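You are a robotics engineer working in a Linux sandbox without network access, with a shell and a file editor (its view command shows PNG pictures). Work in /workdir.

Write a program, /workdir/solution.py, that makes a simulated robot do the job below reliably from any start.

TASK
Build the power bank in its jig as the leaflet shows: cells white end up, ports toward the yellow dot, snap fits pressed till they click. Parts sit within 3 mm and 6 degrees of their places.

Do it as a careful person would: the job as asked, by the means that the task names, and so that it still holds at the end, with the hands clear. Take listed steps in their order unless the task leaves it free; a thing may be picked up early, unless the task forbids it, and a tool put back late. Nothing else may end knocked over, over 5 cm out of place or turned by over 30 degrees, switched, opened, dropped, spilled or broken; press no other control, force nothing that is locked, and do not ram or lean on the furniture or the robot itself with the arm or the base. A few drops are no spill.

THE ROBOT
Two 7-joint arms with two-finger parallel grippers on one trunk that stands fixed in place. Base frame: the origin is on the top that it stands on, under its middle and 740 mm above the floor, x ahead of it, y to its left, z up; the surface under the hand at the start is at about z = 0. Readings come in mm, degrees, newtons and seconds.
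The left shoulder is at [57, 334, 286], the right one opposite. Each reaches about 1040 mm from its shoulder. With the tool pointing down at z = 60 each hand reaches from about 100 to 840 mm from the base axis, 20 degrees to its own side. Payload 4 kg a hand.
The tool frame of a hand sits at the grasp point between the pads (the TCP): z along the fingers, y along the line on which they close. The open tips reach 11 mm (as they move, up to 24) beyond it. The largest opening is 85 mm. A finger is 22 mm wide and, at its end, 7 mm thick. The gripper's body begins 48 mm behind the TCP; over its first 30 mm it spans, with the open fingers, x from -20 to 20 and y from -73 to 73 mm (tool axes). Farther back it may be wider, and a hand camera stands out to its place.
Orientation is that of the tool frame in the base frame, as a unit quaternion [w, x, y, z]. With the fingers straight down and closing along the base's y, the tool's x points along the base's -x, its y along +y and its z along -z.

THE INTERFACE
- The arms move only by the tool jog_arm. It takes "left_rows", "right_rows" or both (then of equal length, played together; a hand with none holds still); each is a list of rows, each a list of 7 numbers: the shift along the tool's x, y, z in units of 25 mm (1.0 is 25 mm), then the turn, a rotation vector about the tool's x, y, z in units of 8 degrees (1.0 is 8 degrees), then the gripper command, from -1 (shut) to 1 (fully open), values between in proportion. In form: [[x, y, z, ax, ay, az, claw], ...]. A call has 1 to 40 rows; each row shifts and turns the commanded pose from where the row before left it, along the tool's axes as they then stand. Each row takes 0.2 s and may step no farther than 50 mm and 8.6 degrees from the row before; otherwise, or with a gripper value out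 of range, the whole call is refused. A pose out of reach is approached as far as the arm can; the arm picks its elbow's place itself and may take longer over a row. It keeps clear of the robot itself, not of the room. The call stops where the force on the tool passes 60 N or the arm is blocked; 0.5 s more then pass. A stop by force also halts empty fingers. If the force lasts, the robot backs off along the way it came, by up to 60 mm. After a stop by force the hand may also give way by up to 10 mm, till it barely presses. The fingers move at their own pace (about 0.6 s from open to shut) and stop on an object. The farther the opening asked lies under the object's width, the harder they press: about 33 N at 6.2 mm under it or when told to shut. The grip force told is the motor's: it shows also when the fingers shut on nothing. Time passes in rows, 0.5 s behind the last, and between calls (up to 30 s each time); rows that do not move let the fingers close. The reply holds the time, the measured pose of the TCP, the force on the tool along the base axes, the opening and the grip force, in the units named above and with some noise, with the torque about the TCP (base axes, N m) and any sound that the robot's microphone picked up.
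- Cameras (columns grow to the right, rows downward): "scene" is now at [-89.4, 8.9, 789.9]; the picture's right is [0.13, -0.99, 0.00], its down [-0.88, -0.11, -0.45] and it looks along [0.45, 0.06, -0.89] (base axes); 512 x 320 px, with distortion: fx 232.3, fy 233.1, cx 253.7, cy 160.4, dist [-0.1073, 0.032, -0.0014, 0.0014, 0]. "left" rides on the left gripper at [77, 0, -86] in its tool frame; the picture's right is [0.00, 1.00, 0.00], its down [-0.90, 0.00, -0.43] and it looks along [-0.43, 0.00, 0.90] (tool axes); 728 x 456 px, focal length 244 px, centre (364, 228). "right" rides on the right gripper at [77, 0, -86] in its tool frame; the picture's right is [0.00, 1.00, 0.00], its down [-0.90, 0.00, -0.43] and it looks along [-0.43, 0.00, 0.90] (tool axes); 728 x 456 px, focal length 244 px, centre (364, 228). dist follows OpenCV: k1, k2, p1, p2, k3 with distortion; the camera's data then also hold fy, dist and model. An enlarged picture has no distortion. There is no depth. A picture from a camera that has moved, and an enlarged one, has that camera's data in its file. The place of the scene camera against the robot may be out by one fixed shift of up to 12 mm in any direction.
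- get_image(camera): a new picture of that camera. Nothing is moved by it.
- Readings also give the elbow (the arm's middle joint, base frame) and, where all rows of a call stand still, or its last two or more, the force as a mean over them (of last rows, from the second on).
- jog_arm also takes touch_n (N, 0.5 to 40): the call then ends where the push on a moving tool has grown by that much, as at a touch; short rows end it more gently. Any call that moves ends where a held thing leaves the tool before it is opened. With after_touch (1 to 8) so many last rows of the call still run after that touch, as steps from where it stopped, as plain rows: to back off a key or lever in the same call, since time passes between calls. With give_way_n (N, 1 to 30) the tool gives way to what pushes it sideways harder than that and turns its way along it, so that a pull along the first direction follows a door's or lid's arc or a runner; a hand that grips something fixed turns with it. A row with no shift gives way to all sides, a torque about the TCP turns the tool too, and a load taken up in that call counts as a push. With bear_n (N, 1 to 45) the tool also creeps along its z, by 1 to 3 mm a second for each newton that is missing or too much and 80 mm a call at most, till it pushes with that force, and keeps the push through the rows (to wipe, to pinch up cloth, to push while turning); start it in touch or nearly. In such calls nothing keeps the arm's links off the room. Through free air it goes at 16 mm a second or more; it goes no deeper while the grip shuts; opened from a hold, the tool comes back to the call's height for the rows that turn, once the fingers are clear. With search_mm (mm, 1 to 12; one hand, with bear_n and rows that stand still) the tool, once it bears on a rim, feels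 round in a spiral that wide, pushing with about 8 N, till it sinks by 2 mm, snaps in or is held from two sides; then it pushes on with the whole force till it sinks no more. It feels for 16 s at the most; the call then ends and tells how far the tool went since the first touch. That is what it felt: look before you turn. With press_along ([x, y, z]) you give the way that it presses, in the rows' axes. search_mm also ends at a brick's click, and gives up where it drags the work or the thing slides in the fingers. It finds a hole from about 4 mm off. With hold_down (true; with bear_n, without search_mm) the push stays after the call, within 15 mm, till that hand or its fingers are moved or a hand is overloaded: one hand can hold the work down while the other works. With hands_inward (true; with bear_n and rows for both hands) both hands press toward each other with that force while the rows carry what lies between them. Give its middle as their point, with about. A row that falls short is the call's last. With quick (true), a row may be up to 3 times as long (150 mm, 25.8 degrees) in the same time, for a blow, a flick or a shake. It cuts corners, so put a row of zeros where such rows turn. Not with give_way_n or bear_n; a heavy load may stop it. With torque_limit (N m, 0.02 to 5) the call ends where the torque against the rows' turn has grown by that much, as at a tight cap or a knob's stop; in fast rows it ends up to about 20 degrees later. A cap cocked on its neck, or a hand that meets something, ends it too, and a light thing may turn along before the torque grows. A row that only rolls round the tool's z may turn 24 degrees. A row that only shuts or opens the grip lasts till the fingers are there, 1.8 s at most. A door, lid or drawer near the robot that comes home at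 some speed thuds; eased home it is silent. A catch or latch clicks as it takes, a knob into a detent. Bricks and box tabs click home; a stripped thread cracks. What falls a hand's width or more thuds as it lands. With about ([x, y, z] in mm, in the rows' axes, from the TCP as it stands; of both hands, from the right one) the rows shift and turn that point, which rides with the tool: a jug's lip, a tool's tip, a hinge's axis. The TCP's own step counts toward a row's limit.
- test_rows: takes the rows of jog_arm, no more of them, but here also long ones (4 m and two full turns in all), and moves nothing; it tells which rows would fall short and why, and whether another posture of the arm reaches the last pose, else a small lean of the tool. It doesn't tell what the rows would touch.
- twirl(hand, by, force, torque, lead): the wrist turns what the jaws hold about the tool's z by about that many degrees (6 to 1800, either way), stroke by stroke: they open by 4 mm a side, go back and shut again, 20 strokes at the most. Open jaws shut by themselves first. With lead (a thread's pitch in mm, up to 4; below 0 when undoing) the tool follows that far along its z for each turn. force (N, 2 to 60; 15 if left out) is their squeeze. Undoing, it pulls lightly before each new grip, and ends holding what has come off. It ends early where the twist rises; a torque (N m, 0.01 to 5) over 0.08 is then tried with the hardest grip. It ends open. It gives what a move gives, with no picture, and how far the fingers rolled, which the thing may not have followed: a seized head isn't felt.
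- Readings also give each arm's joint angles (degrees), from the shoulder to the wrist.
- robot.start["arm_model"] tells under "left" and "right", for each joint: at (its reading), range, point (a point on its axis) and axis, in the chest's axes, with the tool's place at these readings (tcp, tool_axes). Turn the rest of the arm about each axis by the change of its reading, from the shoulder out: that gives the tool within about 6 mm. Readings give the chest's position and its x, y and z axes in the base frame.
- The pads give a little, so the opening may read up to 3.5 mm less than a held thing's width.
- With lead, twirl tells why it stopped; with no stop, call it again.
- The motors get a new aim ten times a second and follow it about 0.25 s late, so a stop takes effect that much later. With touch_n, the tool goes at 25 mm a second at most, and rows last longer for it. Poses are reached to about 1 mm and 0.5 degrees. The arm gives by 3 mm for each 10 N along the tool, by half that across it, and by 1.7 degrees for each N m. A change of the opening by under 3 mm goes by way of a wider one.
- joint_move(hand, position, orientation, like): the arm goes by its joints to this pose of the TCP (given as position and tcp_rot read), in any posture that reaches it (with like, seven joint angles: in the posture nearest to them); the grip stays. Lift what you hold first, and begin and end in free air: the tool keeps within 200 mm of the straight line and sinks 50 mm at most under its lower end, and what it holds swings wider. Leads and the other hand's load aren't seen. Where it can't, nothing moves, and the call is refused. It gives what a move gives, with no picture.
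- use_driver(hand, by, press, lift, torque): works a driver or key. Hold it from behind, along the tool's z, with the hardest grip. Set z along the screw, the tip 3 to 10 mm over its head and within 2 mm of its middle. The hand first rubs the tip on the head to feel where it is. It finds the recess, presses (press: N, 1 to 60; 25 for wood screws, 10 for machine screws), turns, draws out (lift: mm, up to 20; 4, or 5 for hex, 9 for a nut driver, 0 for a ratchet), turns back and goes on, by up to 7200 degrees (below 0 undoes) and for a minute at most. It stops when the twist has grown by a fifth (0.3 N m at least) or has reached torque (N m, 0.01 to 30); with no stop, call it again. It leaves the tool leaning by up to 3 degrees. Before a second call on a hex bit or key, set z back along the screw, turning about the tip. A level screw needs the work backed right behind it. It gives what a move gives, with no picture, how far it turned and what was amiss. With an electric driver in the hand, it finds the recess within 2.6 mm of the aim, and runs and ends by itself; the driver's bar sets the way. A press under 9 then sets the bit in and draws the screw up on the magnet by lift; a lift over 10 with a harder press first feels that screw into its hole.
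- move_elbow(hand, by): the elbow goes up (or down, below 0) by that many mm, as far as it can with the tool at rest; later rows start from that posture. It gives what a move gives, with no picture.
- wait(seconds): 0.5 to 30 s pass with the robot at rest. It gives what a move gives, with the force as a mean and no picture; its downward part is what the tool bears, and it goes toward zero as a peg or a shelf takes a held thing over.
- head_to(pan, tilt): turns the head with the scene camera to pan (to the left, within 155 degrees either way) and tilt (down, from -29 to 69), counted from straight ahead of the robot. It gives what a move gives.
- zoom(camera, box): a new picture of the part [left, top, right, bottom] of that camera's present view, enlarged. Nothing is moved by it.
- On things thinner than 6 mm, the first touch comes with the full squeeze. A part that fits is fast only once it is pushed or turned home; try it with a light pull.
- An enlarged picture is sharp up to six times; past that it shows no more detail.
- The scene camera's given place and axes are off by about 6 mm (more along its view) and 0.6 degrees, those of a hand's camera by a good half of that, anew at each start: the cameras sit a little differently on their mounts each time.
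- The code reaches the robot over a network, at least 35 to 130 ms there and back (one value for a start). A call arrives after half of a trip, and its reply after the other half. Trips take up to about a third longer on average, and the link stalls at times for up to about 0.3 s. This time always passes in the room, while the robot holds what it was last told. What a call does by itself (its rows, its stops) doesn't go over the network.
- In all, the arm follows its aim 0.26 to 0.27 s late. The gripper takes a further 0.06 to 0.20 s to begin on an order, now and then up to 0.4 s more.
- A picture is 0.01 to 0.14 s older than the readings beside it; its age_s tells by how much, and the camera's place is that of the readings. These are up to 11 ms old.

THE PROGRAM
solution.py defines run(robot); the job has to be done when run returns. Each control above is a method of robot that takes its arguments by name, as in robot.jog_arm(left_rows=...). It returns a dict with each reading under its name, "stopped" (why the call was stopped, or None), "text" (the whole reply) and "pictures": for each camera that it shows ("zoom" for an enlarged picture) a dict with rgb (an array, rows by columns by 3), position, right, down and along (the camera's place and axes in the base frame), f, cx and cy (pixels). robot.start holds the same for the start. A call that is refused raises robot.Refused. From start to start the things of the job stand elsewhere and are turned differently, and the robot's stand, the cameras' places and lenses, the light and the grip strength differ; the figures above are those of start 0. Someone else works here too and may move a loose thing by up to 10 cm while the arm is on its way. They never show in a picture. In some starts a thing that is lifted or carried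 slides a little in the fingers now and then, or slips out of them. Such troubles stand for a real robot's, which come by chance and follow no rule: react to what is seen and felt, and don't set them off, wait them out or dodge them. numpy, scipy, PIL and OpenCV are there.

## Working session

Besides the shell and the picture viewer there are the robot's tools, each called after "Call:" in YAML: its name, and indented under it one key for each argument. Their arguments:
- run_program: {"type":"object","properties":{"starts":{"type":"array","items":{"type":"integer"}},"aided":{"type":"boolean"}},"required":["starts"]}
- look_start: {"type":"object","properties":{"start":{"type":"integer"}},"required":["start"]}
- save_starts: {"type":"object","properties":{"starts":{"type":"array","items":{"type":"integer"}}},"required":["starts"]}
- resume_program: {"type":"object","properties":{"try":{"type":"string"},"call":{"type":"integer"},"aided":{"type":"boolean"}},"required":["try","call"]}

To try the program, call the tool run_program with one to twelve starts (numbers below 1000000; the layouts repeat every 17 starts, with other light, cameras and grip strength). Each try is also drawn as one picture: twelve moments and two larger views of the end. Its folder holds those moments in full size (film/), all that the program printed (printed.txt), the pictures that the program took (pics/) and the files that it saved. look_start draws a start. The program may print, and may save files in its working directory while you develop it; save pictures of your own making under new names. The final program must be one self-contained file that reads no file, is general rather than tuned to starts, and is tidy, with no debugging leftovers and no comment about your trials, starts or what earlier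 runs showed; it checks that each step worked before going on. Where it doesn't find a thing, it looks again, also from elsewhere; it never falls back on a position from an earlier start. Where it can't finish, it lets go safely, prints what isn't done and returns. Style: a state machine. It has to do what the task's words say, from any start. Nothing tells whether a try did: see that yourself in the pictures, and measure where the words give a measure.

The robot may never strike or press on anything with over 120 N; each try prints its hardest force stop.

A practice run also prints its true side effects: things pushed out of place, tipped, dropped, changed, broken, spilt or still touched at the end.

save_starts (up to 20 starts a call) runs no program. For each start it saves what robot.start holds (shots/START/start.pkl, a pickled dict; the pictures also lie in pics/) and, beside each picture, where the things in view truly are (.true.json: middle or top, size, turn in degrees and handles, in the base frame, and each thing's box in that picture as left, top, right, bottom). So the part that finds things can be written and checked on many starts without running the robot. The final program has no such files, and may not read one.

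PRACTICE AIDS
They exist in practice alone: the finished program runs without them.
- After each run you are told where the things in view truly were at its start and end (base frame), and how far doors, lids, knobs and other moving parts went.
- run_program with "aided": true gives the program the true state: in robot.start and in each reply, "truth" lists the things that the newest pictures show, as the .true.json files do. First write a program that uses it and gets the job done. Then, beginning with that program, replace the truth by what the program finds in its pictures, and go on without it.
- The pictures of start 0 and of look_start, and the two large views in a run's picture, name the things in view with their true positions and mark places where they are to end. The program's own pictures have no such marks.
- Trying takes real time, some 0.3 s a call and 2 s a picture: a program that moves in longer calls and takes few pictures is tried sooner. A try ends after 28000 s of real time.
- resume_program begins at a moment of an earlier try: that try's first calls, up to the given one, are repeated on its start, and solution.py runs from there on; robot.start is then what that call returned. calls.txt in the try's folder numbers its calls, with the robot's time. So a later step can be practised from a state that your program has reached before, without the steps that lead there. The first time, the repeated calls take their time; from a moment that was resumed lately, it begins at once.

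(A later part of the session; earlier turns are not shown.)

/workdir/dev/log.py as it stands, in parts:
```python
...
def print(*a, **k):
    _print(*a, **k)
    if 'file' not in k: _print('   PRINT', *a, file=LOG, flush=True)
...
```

Call:
run_program:
  starts: [0,35,36,37,38,39,40,41]
  aided: true

```text
start 0: the program ran to its end; ended at 68 s after 63 calls; force stops 0; side effects: none; picture: runs/019_start0/film.png
truly, at the start (base frame, mm): purple cell middle [404.0, 247.0, 33.0], turned -111.0 degrees; purple cell middle [404.0, 328.0, 33.0], turned -48.0 degrees; purple cell middle [460.0, 272.0, 37.0], turned 16.0 degrees; purple cell middle [460.0, 239.0, 37.0], turned 69.0 degrees; purple cell middle [460.0, 206.0, 37.0], turned 122.0 degrees; purple cell middle [450.0, -8.0, 33.0], turned -141.0 degrees; red cell holder middle [523.0, 441.0, 9.0], turned -44.0 degrees; white bottom cap middle [138.0, 230.0, 7.0], turned -8.0 degrees; black cell holder middle [236.0, 77.0, 13.0], turned 146.0 degrees; charge board middle [175.0, -253.0, 7.0], turned -16.0 degrees; torch reflector middle [441.0, 110.0, 6.0], turned 176.0 degrees; teal sleeve middle [461.0, -252.0, 46.0], turned -103.0 degrees; white top cap middle [184.0, -63.0, 5.0], turned -120.0 degrees; orange button middle [309.0, -360.0, 5.0], turned 168.0 degrees; yellow torch lens middle [387.0, -353.0, 5.0], turned 113.0 degrees; dust stopper middle [383.0, -251.0, 7.0], turned -73.0 degrees
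truly, at the end (base frame, mm): purple cell middle [404.0, 247.0, 33.0], turned -111.0 degrees; purple cell middle [404.0, 328.0, 33.0], turned -48.0 degrees; purple cell middle [460.0, 272.0, 37.0], turned 16.0 degrees; purple cell middle [460.0, 239.0, 37.0], turned 69.0 degrees; purple cell middle [460.0, 206.0, 37.0], turned 122.0 degrees; purple cell middle [450.0, -8.0, 33.0], turned -141.0 degrees; red cell holder middle [523.0, 441.0, 9.0], turned -44.0 degrees; white bottom cap middle [138.0, 230.0, 7.0], turned -8.0 degrees; black cell holder middle [236.0, 77.0, 13.0], turned 146.0 degrees; charge board middle [175.0, -253.0, 7.0], turned -16.0 degrees; torch reflector middle [441.0, 110.0, 6.0], turned 176.0 degrees; teal sleeve middle [461.0, -252.0, 46.0], turned -103.0 degrees; white top cap middle [184.0, -63.0, 5.0], turned -120.0 degrees; orange button middle [309.0, -360.0, 5.0], turned 168.0 degrees; yellow torch lens middle [387.0, -353.0, 5.0], turned 113.0 degrees; dust stopper middle [383.0, -251.0, 7.0], turned -73.0 degrees

start 35: the program ran to its end; ended at 797 s after 488 calls; force stops 0; side effects: none; picture: runs/019_start35/film.png
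truly, at the start (base frame, mm): purple cell middle [253.0, 265.0, 33.0], turned -141.0 degrees; purple cell middle [552.0, 283.0, 33.0], turned -66.0 degrees; purple cell middle [460.0, 272.0, 37.0], turned 16.0 degrees; purple cell middle [308.0, 126.0, 33.0], turned 11.0 degrees; purple cell middle [460.0, 206.0, 37.0], turned 122.0 degrees; purple cell middle [434.0, 23.0, 33.0], turned -67.0 degrees; red cell holder middle [342.0, 217.0, 9.0], turned 85.0 degrees; white bottom cap middle [149.0, 133.0, 7.0], turned -28.0 degrees; black cell holder middle [421.0, 401.0, 13.0], turned 13.0 degrees; charge board middle [225.0, 21.0, 7.0], turned -15.0 degrees; torch reflector middle [275.0, -46.0, 6.0], turned -59.0 degrees; teal sleeve middle [498.0, -255.0, 46.0], turned 169.0 degrees; white top cap middle [185.0, -113.0, 5.0], turned 20.0 degrees; yellow torch lens middle [365.0, -375.0, 5.0], turned 25.0 degrees; dust stopper middle [329.0, 9.0, 7.0], turned 44.0 degrees; dust stopper middle [303.0, -230.0, 7.0], turned -7.0 degrees
truly, at the end (base frame, mm): purple cell middle [312.0, 21.0, 9.0], turned -165.0 degrees; purple cell middle [403.0, 66.0, 25.0], turned -11.0 degrees; purple cell middle [452.0, -4.0, 15.0], turned -99.0 degrees; purple cell middle [381.0, 187.0, 9.0], turned -2.0 degrees; purple cell middle [453.0, 16.0, 15.0], turned 95.0 degrees; purple cell middle [452.0, -25.0, 15.0], turned -88.0 degrees; red cell holder middle [378.0, 33.0, 31.0], turned 90.0 degrees; white bottom cap middle [380.0, 30.0, 19.0], turned -90.0 degrees; black cell holder middle [424.0, 26.0, 21.0], turned -90.0 degrees; charge board middle [224.0, 18.0, 7.0], turned -18.0 degrees; teal sleeve middle [498.0, -255.0, 46.0], turned 169.0 degrees; white top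 cap middle [185.0, -113.0, 5.0], turned 20.0 degrees; yellow torch lens middle [365.0, -375.0, 5.0], turned 25.0 degrees; dust stopper middle [303.0, -230.0, 7.0], turned -7.0 degrees; jaw block middle [190.0, 667.0, 9.0], turned -84.0 degrees
INSERT: the cell stops 14.5 mm short of its seat
INSERT: the left arm fell short by 12 mm and 1 degrees
the left arm fell short by 12 mm and 1 degrees
INSERT: the left arm fell short by 13 mm and 1 degrees
the left arm fell short by 13 mm and 1 degrees
Not built in: red cell holder, charge board, torch reflector, sleeve, top cap, torch lens, button, dust stopper, dust stopper.

start 36: the program ran to its end; ended at 742 s after 494 calls; force stops 0; side effects: none; picture: runs/019_start36/film.png
truly, at the start (base frame, mm): purple cell middle [479.0, 370.0, 33.0], turned -18.0 degrees; purple cell middle [153.0, 346.0, 33.0], turned 128.0 degrees; purple cell middle [505.0, 331.0, 33.0], turned -26.0 degrees; purple cell middle [410.0, 289.0, 37.0], turned 69.0 degrees; purple cell middle [277.0, 250.0, 33.0], turned 50.0 degrees; purple cell middle [270.0, 47.0, 33.0], turned 61.0 degrees; red cell holder middle [236.0, 424.0, 9.0], turned -26.0 degrees; white bottom cap middle [149.0, 228.0, 7.0], turned 153.0 degrees; black cell holder middle [221.0, 112.0, 13.0], turned 17.0 degrees; charge board middle [316.0, -179.0, 7.0], turned -106.0 degrees; teal sleeve middle [398.0, -128.0, 46.0], turned -111.0 degrees; white top cap middle [332.0, -305.0, 5.0], turned 134.0 degrees; orange button middle [165.0, -35.0, 5.0], turned 14.0 degrees; yellow torch lens middle [451.0, -35.0, 5.0], turned 47.0 degrees; dust stopper middle [208.0, -109.0, 10.0], turned 157.0 degrees; dust stopper middle [382.0, 13.0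, 5.0], turned -100.0 degrees
truly, at the end (base frame, mm): purple cell middle [330.0, 70.0, 60.0], turned -86.0 degrees; purple cell middle [190.0, 224.0, 9.0], turned 22.0 degrees; purple cell middle [330.0, 90.0, 60.0], turned -116.0 degrees; purple cell middle [330.0, 111.0, 60.0], turned 2.0 degrees; purple cell middle [330.0, 49.0, 60.0], turned 50.0 degrees; purple cell middle [330.0, 28.0, 60.0], turned 61.0 degrees; red cell holder middle [236.0, 424.0, 9.0], turned -26.0 degrees; white bottom cap middle [330.0, 80.0, 19.0], turned -90.0 degrees; black cell holder middle [330.0, 80.0, 35.0], turned 90.0 degrees; charge board middle [316.0, -179.0, 7.0], turned -106.0 degrees; teal sleeve middle [398.0, -128.0, 46.0], turned -111.0 degrees; white top cap middle [332.0, -305.0, 5.0], turned 134.0 degrees; yellow torch lens middle [451.0, -35.0, 5.0], turned 47.0 degrees; dust stopper middle [382.0, 13.0, 5.0], turned -100.0 degrees
CARRY: the cell left the fingers
Not built in: cell, red cell holder, charge board, torch reflector, sleeve, top cap, torch lens, button, dust stopper, dust stopper.

start 37: the program ran to its end; ended at 651 s after 683 calls; force stops 0; side effects: pb top is still touched; picture: runs/019_start37/film.png
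truly, at the start (base frame, mm): purple cell middle [578.0, 460.0, 33.0], turned 108.0 degrees; purple cell middle [460.0, 404.0, 37.0], turned -37.0 degrees; purple cell middle [460.0, 372.0, 37.0], turned 16.0 degrees; purple cell middle [460.0, 339.0, 37.0], turned 69.0 degrees; purple cell middle [109.0, 162.0, 33.0], turned -82.0 degrees; purple cell middle [315.0, 180.0, 33.0], turned 83.0 degrees; red cell holder middle [296.0, 444.0, 9.0], turned 118.0 degrees; white bottom cap middle [173.0, 220.0, 7.0], turned -80.0 degrees; black cell holder middle [474.0, 144.0, 13.0], turned 129.0 degrees; charge board middle [195.0, -55.0, 13.0], turned -164.0 degrees; torch reflector middle [462.0, 59.0, 6.0], turned 6.0 degrees; teal sleeve middle [196.0, 62.0, 46.0], turned -135.0 degrees; white top cap middle [339.0, -227.0, 5.0], turned 92.0 degrees; orange button middle [285.0, 144.0, 5.0], turned 165.0 degrees; yellow torch lens middle [405.0, -109.0, 5.0], turned -124.0 degrees; dust stopper middle [456.0, -2.0, 7.0], turned -83.0 degrees
truly, at the end (base frame, mm): purple cell middle [380.0, 120.0, 60.0], turned 18.0 degrees; purple cell middle [380.0, 140.0, 60.0], turned -60.0 degrees; purple cell middle [380.0, 181.0, 60.0], turned -52.0 degrees; purple cell middle [380.0, 161.0, 60.0], turned 46.0 degrees; red cell holder middle [380.0, 130.0, 92.0], turned 90.0 degrees; black cell holder middle [380.0, 130.0, 35.0], turned 90.0 degrees; charge board middle [380.0, 130.0, 104.0], turned -90.0 degrees; torch reflector middle [380.0, 90.0, 104.0], turned -39.0 degrees; teal sleeve middle [380.0, 130.0, 65.0], turned -90.0 degrees; white top cap middle [338.0, -227.0, 76.0], turned 92.0 degrees; power bank leaflet middle [634.0, 130.0, 133.0], turned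 -90.0 degrees
t by 30 mm and 0 degrees
CARRY: there is no clear way
the left arm fell short by 30 mm and 0 degrees
CARRY: there is no clear way
the left arm fell short by 30 mm and 0 degrees
CARRY: there is no clear way
the left arm fell short by 30 mm and 0 degrees
CARRY: there is no clear way
the left arm fell short by 30 mm and 0 degrees
CARRY: there is no clear way
the left arm fell short by 30 mm and 0 degrees
CARRY: there is no clear way
the left arm fell short by 30 mm and 0 degrees
CARRY: there is no clear way
the left arm fell short by 30 mm and 0 degrees
CARRY: there is no clear way
the left arm fell short by 30 mm and 0 degrees
CARRY: there is no clear way
the left arm fell short by 30 mm and 0 degrees
CARRY: there is no clear way
the left arm fell short by 30 mm and 0 degrees
CARRY: there is no clear way
the left arm fell short by 30 mm and 0 degrees
CARRY: there is no clear way
the left arm fell short by 30 mm and 0 degrees
CARRY: there is no clear way
the left arm fell short by 30 mm and 0 degrees
CARRY: there is no clear way
the left arm fell short by 30 mm and 0 degrees
CARRY: there is no clear way
the left arm fell short by 30 mm and 0 degrees
CARRY: there is no clear way
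the left arm fell short by 30 mm and 0 degrees
CARRY: there is no clear way
the left arm fell short by 30 mm and 0 degrees
CARRY: there is no clear way
the left arm fell short by 30 mm and 0 degrees
CARRY: there is no clear way
the left arm fell short by 30 mm and 0 degrees
CARRY: there is no clear way
the left arm fell short by 30 mm and 0 degrees
CARRY: there is no clear way
the left arm fell short by 30 mm and 0 degrees
CARRY: there is no clear way
the left arm fell short by 30 mm and 0 degrees
CARRY: there is no clear way
the left arm fell short by 30 mm and 0 degrees
CARRY: there is no clear way
the left arm fell short by 30 mm and 0 degrees
CARRY: there is no clear way
the left arm fell short by 30 mm and 0 degrees
CARRY: there is no clear way
the left arm fell short by 30 mm and 0 degrees
CARRY: there is no clear way
the left arm fell short by 30 mm and 0 degrees
CARRY: there is no clear way
the left arm fell short by 30 mm and 0 degrees
CARRY: there is no clear way
the left arm fell short by 30 mm and 0 degrees
CARRY: there is no clear way
the left arm fell short by 30 mm and 0 degrees
CARRY: there is no clear way
the left arm fell short by 30 mm and 0 degrees
WITHDRAW: there is no free spot for the top cap
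Not built in: top cap, torch lens, button, dust stopper, dust stopper.

start 38: the program ran to its end; ended at 1500 s after 1053 calls; force stops 0; side effects: none; picture: runs/019_start38/film.png
truly, at the start (base frame, mm): purple cell middle [529.0, 258.0, 33.0], turned -72.0 degrees; purple cell middle [519.0, 208.0, 33.0], turned -162.0 degrees; purple cell middle [396.0, 224.0, 33.0], turned -108.0 degrees; purple cell middle [339.0, 166.0, 33.0], turned -123.0 degrees; purple cell middle [416.0, 183.0, 33.0], turned -130.0 degrees; purple cell middle [433.0, -106.0, 33.0], turned -159.0 degrees; red cell holder middle [293.0, 46.0, 9.0], turned 177.0 degrees; white bottom cap middle [243.0, -46.0, 7.0], turned -24.0 degrees; black cell holder middle [407.0, 338.0, 13.0], turned -148.0 degrees; charge board middle [356.0, -272.0, 15.0], turned 143.0 degrees; torch reflector middle [422.0, -396.0, 6.0], turned 77.0 degrees; teal sleeve middle [462.0, -206.0, 46.0], turned -76.0 degrees; white top cap middle [366.0, -401.0, 5.0], turned -92.0 degrees; orange button middle [418.0, -357.0, 5.0], turned 115.0 degrees; yellow torch lens middle [266.0, -204.0, 5.0], turned -145.0 degrees; dust stopper middle [561.0, -310.0, 7.0], turned -73.0 degrees
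truly, at the end (base frame, mm): purple cell middle [380.0, -121.0, 60.0], turned -139.0 degrees; purple cell middle [381.0, -101.0, 60.0], turned 153.0 degrees; purple cell middle [381.0, -60.0, 60.0], turned -154.0 degrees; purple cell middle [381.0, -39.0, 60.0], turned -169.0 degrees; purple cell middle [381.0, -80.0, 60.0], turned -174.0 degrees; purple cell middle [381.0, -19.0, 60.0], turned 134.0 degrees; red cell holder middle [381.0, -70.0, 92.0], turned 90.0 degrees; white bottom cap middle [380.0, -70.0, 19.0], turned -90.0 degrees; black cell holder middle [380.0, -70.0, 35.0], turned 90.0 degrees; charge board middle [381.0, -70.0, 104.0], turned -90.0 degrees; torch reflector middle [381.0, -110.0, 104.0], turned 96.0 degrees; teal sleeve middle [380.0, -70.0, 65.0], turned -90.0 degrees; white top cap middle [380.0, -70.0, 114.0], turned -90.0 degrees; orange button middle [380.0, -78.0, 119.0], turned -39.0 degrees; yellow torch lens middle [381.0, -110.0, 119.0], turned -144.0 degrees; dust stopper middle [380.0, -28.0, 119.0], turned -90.0 degrees
CARRY: stopped in row 18 (right hand): the held thing left the tool; the commanded pose is now the measured one
CARRY: stopped in row 27 (right hand): the held thing left the tool; the commanded pose is now the measured one
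CARRY: stopped in row 14 (right hand): the held thing left the tool; the commanded pose is now the measured one
The dust stopper is not where it was seen.
The dust stopper is not where it was seen.
The black cell holder is not where it was seen.
The dust stopper is not where it was seen.
dev time cap

start 39: the program ran to its end; ended at 1093 s after 603 calls; force stops 0; side effects: none; picture: runs/019_start39/film.png
truly, at the start (base frame, mm): purple cell middle [352.0, 363.0, 33.0], turned 35.0 degrees; purple cell middle [526.0, 332.0, 33.0], turned 125.0 degrees; purple cell middle [402.0, 310.0, 33.0], turned -12.0 degrees; purple cell middle [460.0, 239.0, 37.0], turned 69.0 degrees; purple cell middle [400.0, 207.0, 33.0], turned 174.0 degrees; purple cell middle [273.0, 17.0, 33.0], turned -14.0 degrees; red cell holder middle [211.0, 100.0, 9.0], turned -79.0 degrees; white bottom cap middle [139.0, 240.0, 7.0], turned -164.0 degrees; black cell holder middle [350.0, 170.0, 13.0], turned -180.0 degrees; charge board middle [108.0, 52.0, 7.0], turned 79.0 degrees; torch reflector middle [317.0, -187.0, 6.0], turned -176.0 degrees; teal sleeve middle [431.0, -163.0, 46.0], turned 18.0 degrees; white top cap middle [356.0, -329.0, 5.0], turned -169.0 degrees; orange button middle [236.0, -73.0, 5.0], turned -163.0 degrees; yellow torch lens middle [450.0, -12.0, 5.0], turned 141.0 degrees; dust stopper middle [494.0, 40.0, 7.0], turned 178.0 degrees
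truly, at the end (base frame, mm): purple cell middle [380.0, 81.0, 60.0], turned -31.0 degrees; purple cell middle [381.0, 20.0, 60.0], turned 55.0 degrees; purple cell middle [380.0, 61.0, 60.0], turned -80.0 degrees; purple cell middle [381.0, 41.0, 60.0], turned 2.0 degrees; purple cell middle [381.0, -1.0, 60.0], turned -164.0 degrees; purple cell middle [381.0, -21.0, 60.0], turned 10.0 degrees; white bottom cap middle [380.0, 30.0, 19.0], turned -90.0 degrees; black cell holder middle [380.0, 30.0, 34.0], turned -90.0 degrees; teal sleeve middle [380.0, 30.0, 65.0], turned 91.0 degrees; white top cap middle [380.0, 30.0, 116.0], turned -83.0 degrees; yellow torch lens middle [385.0, -10.0, 121.0], turned -65.0 degrees; dust stopper middle [494.0, 40.0, 7.0], turned 178.0 degrees; jaw block middle [190.0, 667.0, 9.0], turned -84.0 degrees
GRASP: the fingers did not shut on the torch lens
The torch lens is not where it was seen.
INSERT: the torch lens stops 6.2 mm short of its seat
Not built in: torch lens, button, dust stopper, dust stopper.

start 40: the program ran to its end; ended at 913 s after 528 calls; force stops 0; side effects: none; picture: runs/019_start40/film.png
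truly, at the start (base frame, mm): purple cell middle [612.0, 265.0, 33.0], turned -42.0 degrees; purple cell middle [368.0, 117.0, 33.0], turned 15.0 degrees; purple cell middle [544.0, 188.0, 33.0], turned 27.0 degrees; purple cell middle [232.0, 61.0, 33.0], turned 152.0 degrees; purple cell middle [279.0, 33.0, 33.0], turned 158.0 degrees; purple cell middle [377.0, -244.0, 33.0], turned -51.0 degrees; red cell holder middle [232.0, 158.0, 9.0], turned -165.0 degrees; white bottom cap middle [177.0, -21.0, 7.0], turned 0.0 degrees; black cell holder middle [493.0, -54.0, 13.0], turned -101.0 degrees; charge board middle [382.0, -432.0, 7.0], turned -90.0 degrees; teal sleeve middle [487.0, -327.0, 46.0], turned 83.0 degrees; white top cap middle [332.0, -427.0, 5.0], turned 103.0 degrees; orange button middle [315.0, 18.0, 5.0], turned 54.0 degrees; yellow torch lens middle [506.0, -224.0, 5.0], turned -113.0 degrees; dust stopper middle [337.0, -162.0, 7.0], turned -163.0 degrees; dust stopper middle [429.0, -437.0, 7.0], turned 81.0 degrees
truly, at the end (base frame, mm): purple cell middle [380.0, -101.0, 60.0], turned -108.0 degrees; purple cell middle [380.0, -60.0, 60.0], turned -31.0 degrees; purple cell middle [380.0, -122.0, 60.0], turned 5.0 degrees; purple cell middle [380.0, -81.0, 60.0], turned 138.0 degrees; purple cell middle [380.0, -40.0, 60.0], turned -53.0 degrees; red cell holder middle [380.0, -70.0, 92.0], turned -90.0 degrees; white bottom cap middle [380.0, -70.0, 19.0], turned -90.0 degrees; black cell holder middle [380.0, -70.0, 35.0], turned -90.0 degrees; charge board middle [380.0, -70.0, 104.0], turned -90.0 degrees; teal sleeve middle [380.0, -70.0, 65.0], turned 90.0 degrees; white top cap middle [295.0, -188.0, 20.0], turned -120.0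 degrees; orange button middle [315.0, 18.0, 5.0], turned 54.0 degrees; yellow torch lens middle [506.0, -224.0, 5.0], turned -113.0 degrees; dust stopper middle [337.0, -162.0, 7.0], turned -163.0 degrees; dust stopper middle [429.0, -437.0, 7.0], turned 81.0 degrees
INSERT: the sleeve stops 52.7 mm short of its seat
INSERT: the sleeve stops 11.2 mm short of its seat
INSERT: the sleeve stops 33.1 mm short of its seat
CARRY: stopped in row 29 (right hand): the held thing left the tool; the commanded pose is now the measured one
The top cap is not where it was seen.
The top cap is not where it was seen.
The top cap is not where it was seen.
Not built in: top cap, torch lens, button, dust stopper, dust stopper.

start 41: the program ran to its end; ended at 844 s after 577 calls; force stops 0; side effects: none; picture: runs/019_start41/film.png
truly, at the start (base frame, mm): purple cell middle [435.0, 290.0, 33.0], turned 176.0 degrees; purple cell middle [298.0, 242.0, 33.0], turned 72.0 degrees; purple cell middle [383.0, 136.0, 33.0], turned -162.0 degrees; purple cell middle [460.0, 139.0, 37.0], turned 69.0 degrees; purple cell middle [295.0, 125.0, 33.0], turned -133.0 degrees; purple cell middle [432.0, -29.0, 33.0], turned 95.0 degrees; red cell holder middle [247.0, -16.0, 9.0], turned -22.0 degrees; white bottom cap middle [155.0, 163.0, 7.0], turned -61.0 degrees; black cell holder middle [222.0, -113.0, 13.0], turned -13.0 degrees; charge board middle [240.0, -292.0, 10.0], turned 1.0 degrees; torch reflector middle [107.0, -270.0, 6.0], turned -128.0 degrees; teal sleeve middle [460.0, -173.0, 46.0], turned -96.0 degrees; white top cap middle [466.0, -340.0, 5.0], turned -153.0 degrees; orange button middle [382.0, -191.0, 5.0], turned 81.0 degrees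; yellow torch lens middle [315.0, -380.0, 5.0], turned -177.0 degrees; dust stopper middle [368.0, -248.0, 7.0], turned -93.0 degrees
truly, at the end (base frame, mm): purple cell middle [380.0, -19.0, 60.0], turned 109.0 degrees; purple cell middle [380.0, -40.0, 60.0], turned 72.0 degrees; purple cell middle [380.0, -80.0, 60.0], turned -139.0 degrees; purple cell middle [380.0, -60.0, 60.0], turned 92.0 degrees; purple cell middle [380.0, -101.0, 60.0], turned -134.0 degrees; purple cell middle [380.0, -121.0, 60.0], turned 118.0 degrees; red cell holder middle [380.0, -70.0, 92.0], turned -90.0 degrees; white bottom cap middle [380.0, -70.0, 19.0], turned -90.0 degrees; black cell holder middle [380.0, -70.0, 35.0], turned 90.0 degrees; charge board middle [380.0, -70.0, 104.0], turned -90.0 degrees; teal sleeve middle [380.0, -70.0, 65.0], turned -90.0 degrees; white top cap middle [380.0, -70.0, 114.0], turned -90.0 degrees; orange button middle [380.0, -78.0, 119.0], turned 125.0 degrees; yellow torch lens middle [380.0, -110.0, 119.0], turned -86.0 degrees; dust stopper middle [380.0, -28.0, 120.0], turned -90.0 degrees; dust stopper middle [380.0, -50.0, 120.0], turned -90.0 degrees
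CARRY: the right arm fell short by 286 mm and 0 degrees
The power bank is built.
```

```bash
cd /workdir; cut -c1-200 runs/019_start0/log.txt | sed 's/  */ /g; s/ w 8[0-9.]* F \[[^]]*\]//; s/the arm would meet the robot.s body/BODY/; s/\.0,/,/g'; for s in 35 36 37 38 39 40 41; do grep "^[A-Z]" runs/019_start$s/log.txt | tail -1; done
```

```text
 #1 4.2 l jog_a n=18 [339.6 499.2 363.8] ('E', [63, 359, 706.0], [-72, 4, -43, 93, 3, 84, 118.0])
 #2 8.2 r jog_a n=17 [250.6 -60. 199.4] ('E', [141, -285, 698.0], [33, 13, -26, 115, 7, 53, 28.0])
post right yaw -90 lean 0 twist 189 first bad [105. 0.] (row 13: BODY; short by 5.0 mm and 0.0 degre 1.9s
post right yaw 0 lean 0 twist 99 first bad [105. 0.] (row 15: BODY; short by 4.0 mm and 0.0 degre 1.7s
post right yaw -45 lean 0 twist 144 first bad [85. 0.] (row 17: BODY; short by 3.0 mm and 0.0 degre 1.4s
post right yaw -135 lean 0 twist 234 first bad [85. 0.] (row 18: BODY; short by 4.0 mm and 0.0 degre 1.6s
post right yaw 180 lean 0 twist 279 first bad [65. 0.] (row 23: BODY; short by 5.0 mm and 0.0 degre 1.8s
post right yaw 180 lean 15 twist 278 first bad [90. 0.] (row 18: BODY; short by 8.0 mm and 0.0 degre 1.8s
post right yaw 180 lean 30 twist 279 first bad [150. 0.] (row 6: BODY; short by 62.0 mm and 0.0 degre 2.5s
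post right yaw 180 lean 45 twist 280 first bad pre (row 5: BODY; short by 20.0 mm and 14.0 degr 2.7s
post right yaw 180 lean -15 twist 280 first bad [45. 0.] (row 27: BODY; short by 3.0 mm and 0.0 degre 1.6s
post right yaw 180 lean -30 twist 278 first bad [35. 0.] (row 29: BODY; short by 7.0 mm and 0.0 degre 1.4s
post right yaw 180 lean -45 twist 277 first bad [30. 0.] (row 30: BODY; short by 5.0 mm and 0.0 degre 1.8s
post right yaw 0 lean 15 twist 100 first bad [75. 0.] (row 20: BODY; short by 3.0 mm and 0.0 degre 1.7s
post right yaw 0 lean -15 twist 98 first bad [130. 0.] (row 10: BODY; short by 9.0 mm and 0.0 degre 1.8s
post right yaw 0 lean 30 twist 98 first bad [35. 0.] (row 29: BODY; short by 6.0 mm and 0.0 degre 1.6s
post right yaw 0 lean -30 twist 99 first bad [150. 0.] (row 6: BODY; short by 62.0 mm and 0.0 degre 2.3s
post right yaw 0 lean 45 twist 97 first bad [30. 0.] (row 30: BODY; short by 5.0 mm and 0.0 degre 1.4s
post right yaw -45 lean 30 twist 144 first bad [80. 0.] (row 18: BODY; short by 8.0 mm and 0.0 degre 1.4s
post right yaw -45 lean -30 twist 144 first bad [110. 0.] (row 12: BODY; short by 8.0 mm and 0.0 degre 1.6s
post right yaw -135 lean 30 twist 234 first bad [150. 0.] (row 5: joint 4 at its end (1 is at the shoulder); short by 63.0 mm and 0.0 1.7s
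post right yaw -135 lean -30 twist 233 first bad [80. 0.] (row 19: BODY; short by 7.0 mm and 0.0 degre 1.6s
post y-60 right yaw -90 lean 0 twist 196 first bad [ 66. -60.] (row 18: BODY; short by 7.0 mm and 0.0 degre 1.5s
post y-60 right yaw 0 lean 0 twist 106 first bad [ 60. -60.] (row 21: BODY; short by 5.0 mm and 0.0 degre 1.7s
post y-60 right yaw 180 lean 0 twist 286 first bad [ 60. -60.] (row 21: BODY; short by 5.0 mm and 0.0 degre 1.4s
post y-120 right yaw -90 lean 0 twist 201 first bad [ 138. -120.] (row 6: joint 4 at its end (1 is at the shoulder); short by 6.0 mm and 0.0 1.2s
post y-120 right yaw 0 lean 0 twist 111 first bad [ 132. -120.] (row 9: joint 4 at its end (1 is at the shoulder); short by 7.0 mm and 0.0 1.4s
post y-120 right yaw 180 lean 0 twist 291 first bad [ 138. -120.] (row 8: joint 4 at its end (1 is at the shoulder); short by 7.0 mm and 0.0 1.3s
left pillar right yaw -90 lean 0 twist 175 first bad [190. 334.] (row 21: BODY; short by 3.0 mm and 0.0 degre 1.6s
left pillar right yaw 0 lean 0 twist 85 first bad [210. 334.] (row 17: BODY; short by 6.0 mm and 0.0 degre 2.1s
left pillar right yaw 180 lean 0 twist 265 first bad [170. 334.] (row 24: the arm would meet the other arm; short by 4.0 mm and 0.0 degrees; 1.7s
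left pillar right yaw -45 lean 0 twist 130 first bad [190. 334.] (row 21: BODY; short by 5.0 mm and 0.0 degre 1.8s
left pillar side right yaw -90 lean 0 twist 180 first bad [ 57. 185.] (row 18: BODY; short by 4.0 mm and 0.0 degre 1.4s
left pillar side right yaw 0 lean 0 twist 90 first bad [ 57. 210.] (row 23: BODY; short by 7.0 mm and 0.0 degre 1.5s
left pillar side right yaw 180 lean 0 twist 270 first bad [ 57. 210.] (row 25: BODY; short by 7.0 mm and 0.0 degre 1.8s
left pillar side right yaw -45 lean 0 twist 135 first bad [ 57. 205.] (row 22: the arm would meet the other arm; short by 3.0 mm and 0.0 degrees; 1.5s
own pillar right yaw -90 lean 0 twist 90 first bad [ 290. -334.] (row 17: joint 4 at its end (1 is at the shoulder); short by 8.0 mm and 0.0 1.2s
own pillar right yaw 180 lean 0 twist 180 first bad [ 290. -334.] (row 17: joint 4 at its end (1 is at the shoulder); short by 9.0 mm and 0.0 1.6s
 #3 12.7 r jog_a n=3 [200.8 -30.5 158.9] 
 view 0
 #6 17.1 r jog_a n=13 [200.3 -30. 159.7] ('E', [123, -238, 692.0], [59, 16, -8, 120, 3, 45, -68.0])
 view 1
 #9 23.4 r jog_a n=23 [200.2 -29.2 299.7] ('E', [98, -313, 706.0], [36, 6, -32, 102, 4, 72, 91.0])
 view 2
 #12 28.1 r jog_a n=14 [ 401.9 -100.7 250. ] ('E', [178, -278, 686.0], [26, 18, -10, 96, 3, 66, 53.0])
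 #13 29.0 r move_ n=0 [ 401.5 -100.6 250.2] ('E', [177, -279, 686.0], [26, 18, -10, 97, 3, 66, 53.0])
 #14 32.8 r jog_a n=16 [400. -99.3 249.6] ('E', [159, -253, 686.0], [41, 17, 9, 97, -3, 66, -51.0])
 #15 33.7 r move_ n=0 [400. -99.3 249.7] ('E', [159, -253, 686.0], [41, 17, 9, 97, -3, 66, -51.0])
 #16 39.9 r jog_a n=28 [400.2 -99.5 250.5] ('E', [195, -303, 684.0], [14, 19, -27, 96, 10, 66, 127.0])
 #17 40.7 r move_ n=0 [400.5 -99.8 250.4] ('E', [195, -303, 684.0], [14, 19, -27, 96, 10, 66, 127.0])
 #18 44.5 r jog_a n=16 [300.3 200.9 249.5] ('E', [195, -90, 604.0], [62, 41, -9, 58, 6, 82, 21.0])
 #19 45.4 r move_ n=0 [300.5 200.4 250. ] ('E', [196, -91, 602.0], [61, 41, -9, 58, 6, 82, 21.0])
 #20 48.4 r jog_a n=12 [299.2 199.8 249.7] ('E', [160, -81, 608.0], [69, 40, 8, 59, -5, 81, -52.0])
 #21 49.3 r move_ n=0 [299.2 199.8 249.6] ('E', [159, -81, 608.0], [69, 40, 8, 59, -5, 81, -52.0])
 #22 54.6 r jog_a n=23 [ 351.6 -402.8 250.3] ('E', [80, -335, 707.0], [6, 3, 22, 115, -2, 62, 106.0])
 #23 55.5 r move_ n=0 [ 351.6 -402.3 250.1] ('E', [80, -335, 707.0], [6, 3, 22, 115, -1, 62, 106.0])
 #24 60.7 r jog_a n=23 [ 350.7 -400.1 249.7] ('E', [81, -333, 707.0], [10, 2, 25, 116, -1, 62, -54.0])
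 #25 61.6 r move_ n=0 [ 350.7 -400.2 249.7] ('E', [81, -333, 707.0], [10, 2, 25, 116, -1, 62, -54.0])
 #26 67.6 r jog_a n=27 [ 500.5 -300.5 250. ] ('E', [214, -338, 679.0], [-1, 21, -7, 91, 3, 68, 124.0])
 #27 68.5 r move_ n=0 [ 500.3 -300.5 250.2] ('E', [214, -338, 679.0], [-1, 21, -7, 91, 3, 68, 124.0])
WITHDRAW red cell holder@0 t=792 real=1188 cpu=145
WITHDRAW cell@51 t=734 real=1135 cpu=139
WITHDRAW top cap@0 t=648 real=1848 cpu=124
CHOOSE dust stopper@20 t=1472 real=2314 cpu=251
WITHDRAW torch lens@-40 t=1079 real=1838 cpu=324
WITHDRAW top cap@0 t=909 real=1531 cpu=185
WITHDRAW  t=839 real=1445 cpu=145
```

```bash
cd /workdir; grep -h -B1 "move_" runs/019_start{35,36,37,38,39,40,41}/log.txt | cut -c1-200 | sed 's/  */ /g; s/ w [0-9.]* F \[[^]]*\]//; s/\.0,/,/g' | head -30; echo; grep -h "truly off" -A0 runs/019_start{35,36,37,38,39,40,41}/log.txt | wc -l; python3 - <<'E'
import re,glob,numpy as np
for f in sorted(glob.glob('/workdir/runs/019_*/log.txt')):
    L=open(f).read().split('\n')
    for i,l in enumerate(L):
        if 'held case' in l:
            t=L[i-1] if 'truly off' in L[i-1] else None
            nums=lambda s:[np.array(x.split(),float) for x in re.findall(r'\[([-0-9. e]*)\]',s)]
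            m,r=nums(l)[:2]
            if t: off,fg=nums(t)[:2];tilt=float(t.split()[-1])
            if (t and (np.abs(off).max()>1.3 or np.abs(fg).max()>1.6 or tilt>2)) or abs(r).max()>1.5 or not t and 0: print(f[14:25],re.sub(' +',' ',l)[5:100],'|',re.sub(' +',' ',t or ''))
E
```

```text
 #37 67.0 r jog_a n=14 [372.1 31.4 141.5] ('E', [347, -253, 587.0], [17, 45, -56, 94, 41, 64, 96.0])
 #38 69.6 r move_ n=0 [372.1 31.6 140.7] ('E', [217, -167, 641.0], [47, 33, -3, 94, 2, 53, 129.0])
--
 #287 476.4 l jog_a n=29 [379.1 120.8 230.2] ('E', [240, 370, 664.0], [-11, 26, -62, 103, 25, 66, 31.0])
 #288 478.6 l move_ n=0 [378.4 121.3 229.5] ('E', [174, 307, 690.0], [15, 16, -22, 104, 7, 61, 50.0])
--
 #315 521.2 l jog_a n=11 [449.1 372.9 86.3] ('E', [99, 704, 474.0], [-83, 64, -60, 141, -7, -16, 90.0])
 #316 525.2 l move_ n=0 [449.1 372.8 86.4] ('E', [227, 567, 590.0], [-54, 44, -16, 142, 68, -41, 11.0])
--
 #330 545.1 l jog_a n=24 [539.7 316.2 100.4] ('E', [297, 568, 534.0], [-44, 54, -39, 91, -10, 54, -69.0])
 #331 546.9 l move_ n=0 [539.4 315.7 100.2] ('E', [332, 481, 571.0], [-28, 48, -12, 92, -34, 60, -49.0])
--
 #339 561.5 l jog_a n=27 [494.8 300.5 180.3] ('E', [258, 437, 644.0], [-27, 33, -46, 98, 27, 60, 62.0])
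 #340 563.8 l move_ n=0 [494.8 300.4 180.6] ('E', [236, 328, 668.0], [3, 25, -1, 100, 0, 56, 86.0])
--
 #20 40.4 l jog_a n=14 [331.4 76.3 137.1] ('E', [284, 317, 642.0], [4, 33, -55, 114, 35, 51, 102.0])
 #21 42.0 l move_ n=0 [331.6 76.1 137.2] ('E', [232, 280, 666.0], [19, 26, -32, 114, 19, 45, 118.0])
--
 #38 68.8 r jog_a n=14 [330.3 77.8 140. ] ('E', [304, -198, 604.0], [30, 42, -44, 91, 32, 60, 97.0])
 #39 70.4 r move_ n=0 [330.6 77.8 140.4] ('E', [244, -168, 625.0], [43, 36, -21, 92, 15, 55, 111.0])
--
 #58 133.8 r joint n=0 [330.3 79.9 57.8] 
 #59 135.6 r move_ n=0 [329.9 79.5 56.9] ('E', [258, -123, 597.0], [48, 43, -14, 96, 14, 43, 22.0])
--
 #234 402.6 r jog_a n=25 [226.3 272.9 134.2] ('E', [356, -177, 544.0], [29, 53, -44, 102, -52, 11, 111.0])
 #235 404.9 r move_ n=0 [227.5 272.4 133.6] ('E', [262, -120, 589.0], [47, 44, -13, 103, -85, 32, 133.0])
--
 #20 38.1 l jog_a n=14 [379.8 130.9 140.5] ('E', [296, 374, 632.0], [-9, 36, -59, 112, 38, 54, 110.0])
 #21 39.9 l move_ n=0 [379.8 131.1 140.9] ('E', [236, 310, 668.0], [9, 26, -31, 113, 18, 46, 131.0])
--

211
019_start35  case 6 cell moved [-1.64 -0.14 14.22] [-0. -0.02 -0. ] support 0.82 n 166 1.1s |  truly off [ 0.84 0.83 -1.62] from grip [-0.81 0.69 12.6 ] tilt 1
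019_start35  case 24 cell moved [ 3.66 -0.09 7.83] [ -0. -12.3 -0. ] support 0.77 n 151 1.0s |  truly off [-1.6 -0.65 12.83] from grip [-1.49 -0.74 20.4 ] tilt 1
019_start35  case 25 cell moved [-8.47 -0.05 12.24] [-0. -9.11 0. ] support 0.85 n 171 0.9s |  truly off [ 6.37 -0.62 1.3 ] from grip [-5.94 -0.67 13.34] tilt 3
019_start35  case 31 cell moved [ 2.21 -0.55 13.3 ] [ 0. -1.63 0. ] support 0.88 n 155 0.8s |  truly off [-2.35 -0.18 2.54] from grip [-0.65 -0.73 15.61] tilt 1
019_start35  case 37 cell moved [ 0.17 -0.09 0.38] [-0. 0.36 0. ] support 0.99 n 105 0.8s |  truly off [-0.91 0.14 0.2 ] from grip [-0.74 0.06 0.58] tilt 90
019_start35  case 44 cell moved [-4.66 -0.07 -8.65] [ 0. -6.14 0. ] support 0.69 n 128 1.5s |  truly off [ 6. 0.53 -17.3 ] from grip [ -0.52 0.45 -26.1 ] tilt 1
019_start35  case 45 cell moved [ -5.23 0.01 -14.11] [ 0. -12.01 -0. ] support 0.65 n 104 1.0s |  truly off [16.07 0.13 -8.51] from grip [ 9.2 0.14 -24.26] tilt 5
019_start36  case 9 black cell holder moved [-0. 0.26 3.82] [ 0. -0.02 0.1 ] support 0.91 n 421 3.6s |  truly off [-0.15 -0.12 -0.42] from grip [-0.16 0.14 3.4 ] tilt 0
019_start36  case 33 cell moved [0.31 0.07 0.11] [-0. -0.11 0. ] support 0.91 n 105 1.9s |  truly off [-0.93 0.37 -0.06] from grip [-0.62 0.44 0.05] tilt 90
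019_start38  case 6 bottom cap moved [-0.35 -0.08 1.41] [0. 0.13 0.05] support 0.96 n 253 1.3s |  truly off [ 0.57 -0.12 -1.51] from grip [ 0.22 -0.2 -0.1 ] tilt 0
019_start38  case 9 black cell holder moved [-0.39 -0.16 3.52] [-0. -0.29 -0.11] support 0.94 n 392 2.5s |  truly off [-0.77 0.53 -0.82] from grip [-1.18 0.37 2.7 ] tilt 0
019_start38  case 83 dust stopper moved [0.09 0.14 0. ] [-0. -0. -0.01] support 0.93 n 51 0.2s |  truly off [-0.43 0.04 -0.97] from grip [-0.34 0.18 -0.97] tilt 180
019_start38  case 86 dust stopper moved [ 1.02 0.06 -0. ] [-0. -0. 0.03] support 0.97 n 70 0.2s |  truly off [-0.37 0.45 -0.43] from grip [ 0.65 0.51 -0.43] tilt 90
019_start38  case 89 dust stopper moved [ 0.61 -0.09 0. ] [ 0. -0. -0.01] support 0.77 n 59 0.2s |  truly off [ 0.56 -0.34 -0.37] from grip [ 1.17 -0.43 -0.37] tilt 3
019_start40  case 6 bottom cap moved [-0.5 -0.01 0.89] [ 0. 1.96 -0.04] support 0.91 n 247 2.2s |  truly off [ 0.54 -0.51 -0.68] from grip [ 0.18 -0.5 1.25] tilt 2
019_start40  case 30 red cell holder moved [-0.03 -0.4 2.06] [ 0. 2.81 -0.14] support 0.98 n 117 0.9s |  truly off [-0.53 0.41 -1.4 ] from grip [-0.52 0.01 0.65] tilt 0
019_start40  case 40 sleeve moved [-2.63 -0.14 -5.4 ] [-0.02 -8.6 -0.36] support 0.88 n 135 1.8s |  truly off [7.22 0.45 6. ] from grip [0.79 0.33 0.3 ] tilt 1
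019_start40  case 41 sleeve moved [ 3.06 -0.15 3.47] [-0. -4.65 -0.07] support 0.97 n 138 1.0s |  truly off [ 1.93 -0.11 1. ] from grip [ 3.41 -0.25 3.88] tilt 2
019_start40  case 43 sleeve moved [ 0.56 -0.31 1.12] [ 0. -1.77 0.28] support 0.94 n 141 0.6s |  truly off [-0.01 0.68 -0.8 ] from grip [-0.14 0.34 0.16] tilt 2
019_start41  case 55 dust stopper moved [ 0. -0.04 -0.69] [-0. -2.58 -0.01] support 1.00 n 21 0.2s |  truly off [-0.19 -0.37 0.01] from grip [-0.53 -0.41 -0.7 ] tilt 2
```

```bash
cd /workdir && ls && ls dev src runs && wc -l src/* && cat dev/build.sh dev/lg.sh && nproc
```

```text
__pycache__
all.py
dev
pics
runs
shots
solution.py
src
start0
dev:
a.py
build.sh
cal0.pkl
cal1.pkl
cal1.py
cal10.pkl
cal11.pkl
cal13.pkl
cal14.pkl
cal15.pkl
cal16.pkl
cal2.pkl
cal3.pkl
cal4.pkl
cal5.pkl
cal6.pkl
cal7.pkl
cal8.pkl
cal9.pkl
close_black_cell_holder.pkl
close_bottom_cap.pkl
close_button.pkl
close_cell.pkl
close_charge_board.pkl
close_dust_stopper.pkl
close_red_cell_holder.pkl
close_sleeve.pkl
close_top_cap.pkl
close_torch_lens.pkl
close_torch_reflector.pkl
collect.py
data.py
dims.py
dv.py
e1.py
e2.py
e3.py
e4.py
e5.py
e6.py
e7.py
ed.py
exp1.py
fix0.py
found0.pkl
found1.pkl
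found10.pkl
found11.pkl
found13.pkl
found14.pkl
found15.pkl
found16.pkl
found2.pkl
found3.pkl
found4.pkl
found5.pkl
found6.pkl
found7.pkl
found8.pkl
found9.pkl
layouts.py
lg.sh
lib0.py
lib1.py
log.py
m.py
mech.py
mont.py
p.py
px.pkl
px.py
r.py
t.py
tr.py
u.py
v.py
x.py

runs:
002_start1
003_start0
004_start0
005_start0
006_start0
007_start0
008_start0
009_start0
010_start0
011_start0
012_start17
012_start2
013_start18
013_start20
013_start21
013_start22
013_start23
013_start24
013_start26
013_start27
014_start25
014_start28
014_start29
014_start30
014_start31
014_start32
014_start33
015_start23
016_start23
017_start23
018_start34
018_start43
019_start0
019_start35
019_start36
019_start37
019_start38
019_start39
019_start40
019_start41

src:
a_head.py
b_view.py
c_models.py
d_fit.py
e_find.py
f_bench.py
g_arm.py
h_plan.py
i_build.py
  101 src/a_head.py
  142 src/b_view.py
  288 src/c_models.py
  142 src/d_fit.py
  286 src/e_find.py
  121 src/f_bench.py
  202 src/g_arm.py
  201 src/h_plan.py
  426 src/i_build.py
 1909 total
#!/bin/bash
cd /workdir; cat src/[a-y]_*.py "$@" > solution.py; python3 -m py_compile solution.py
#!/bin/bash
# lg.sh run from_pattern lines
awk -v p="$2" 'f||$0~p{f=1;print}' runs/$1/log.txt | grep -v "^     view\|update 0\.[0-9]s *$" | head -${3:-80} | sed 's/stopped in row \([0-9]*\) ([a-z]* hand): the force on the tool changed.*/TOUCH \1/; s/jog_a/j/; s/  */ /g; s/ real=.*//; s/ yaw 0.0 tilt 0.0//g; s/tilt 0.0 lvl 0.0 //g; s/touch_n/t/; s/, .give_way_n.: 1//' | cut -c1-${4:-160}
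2
```

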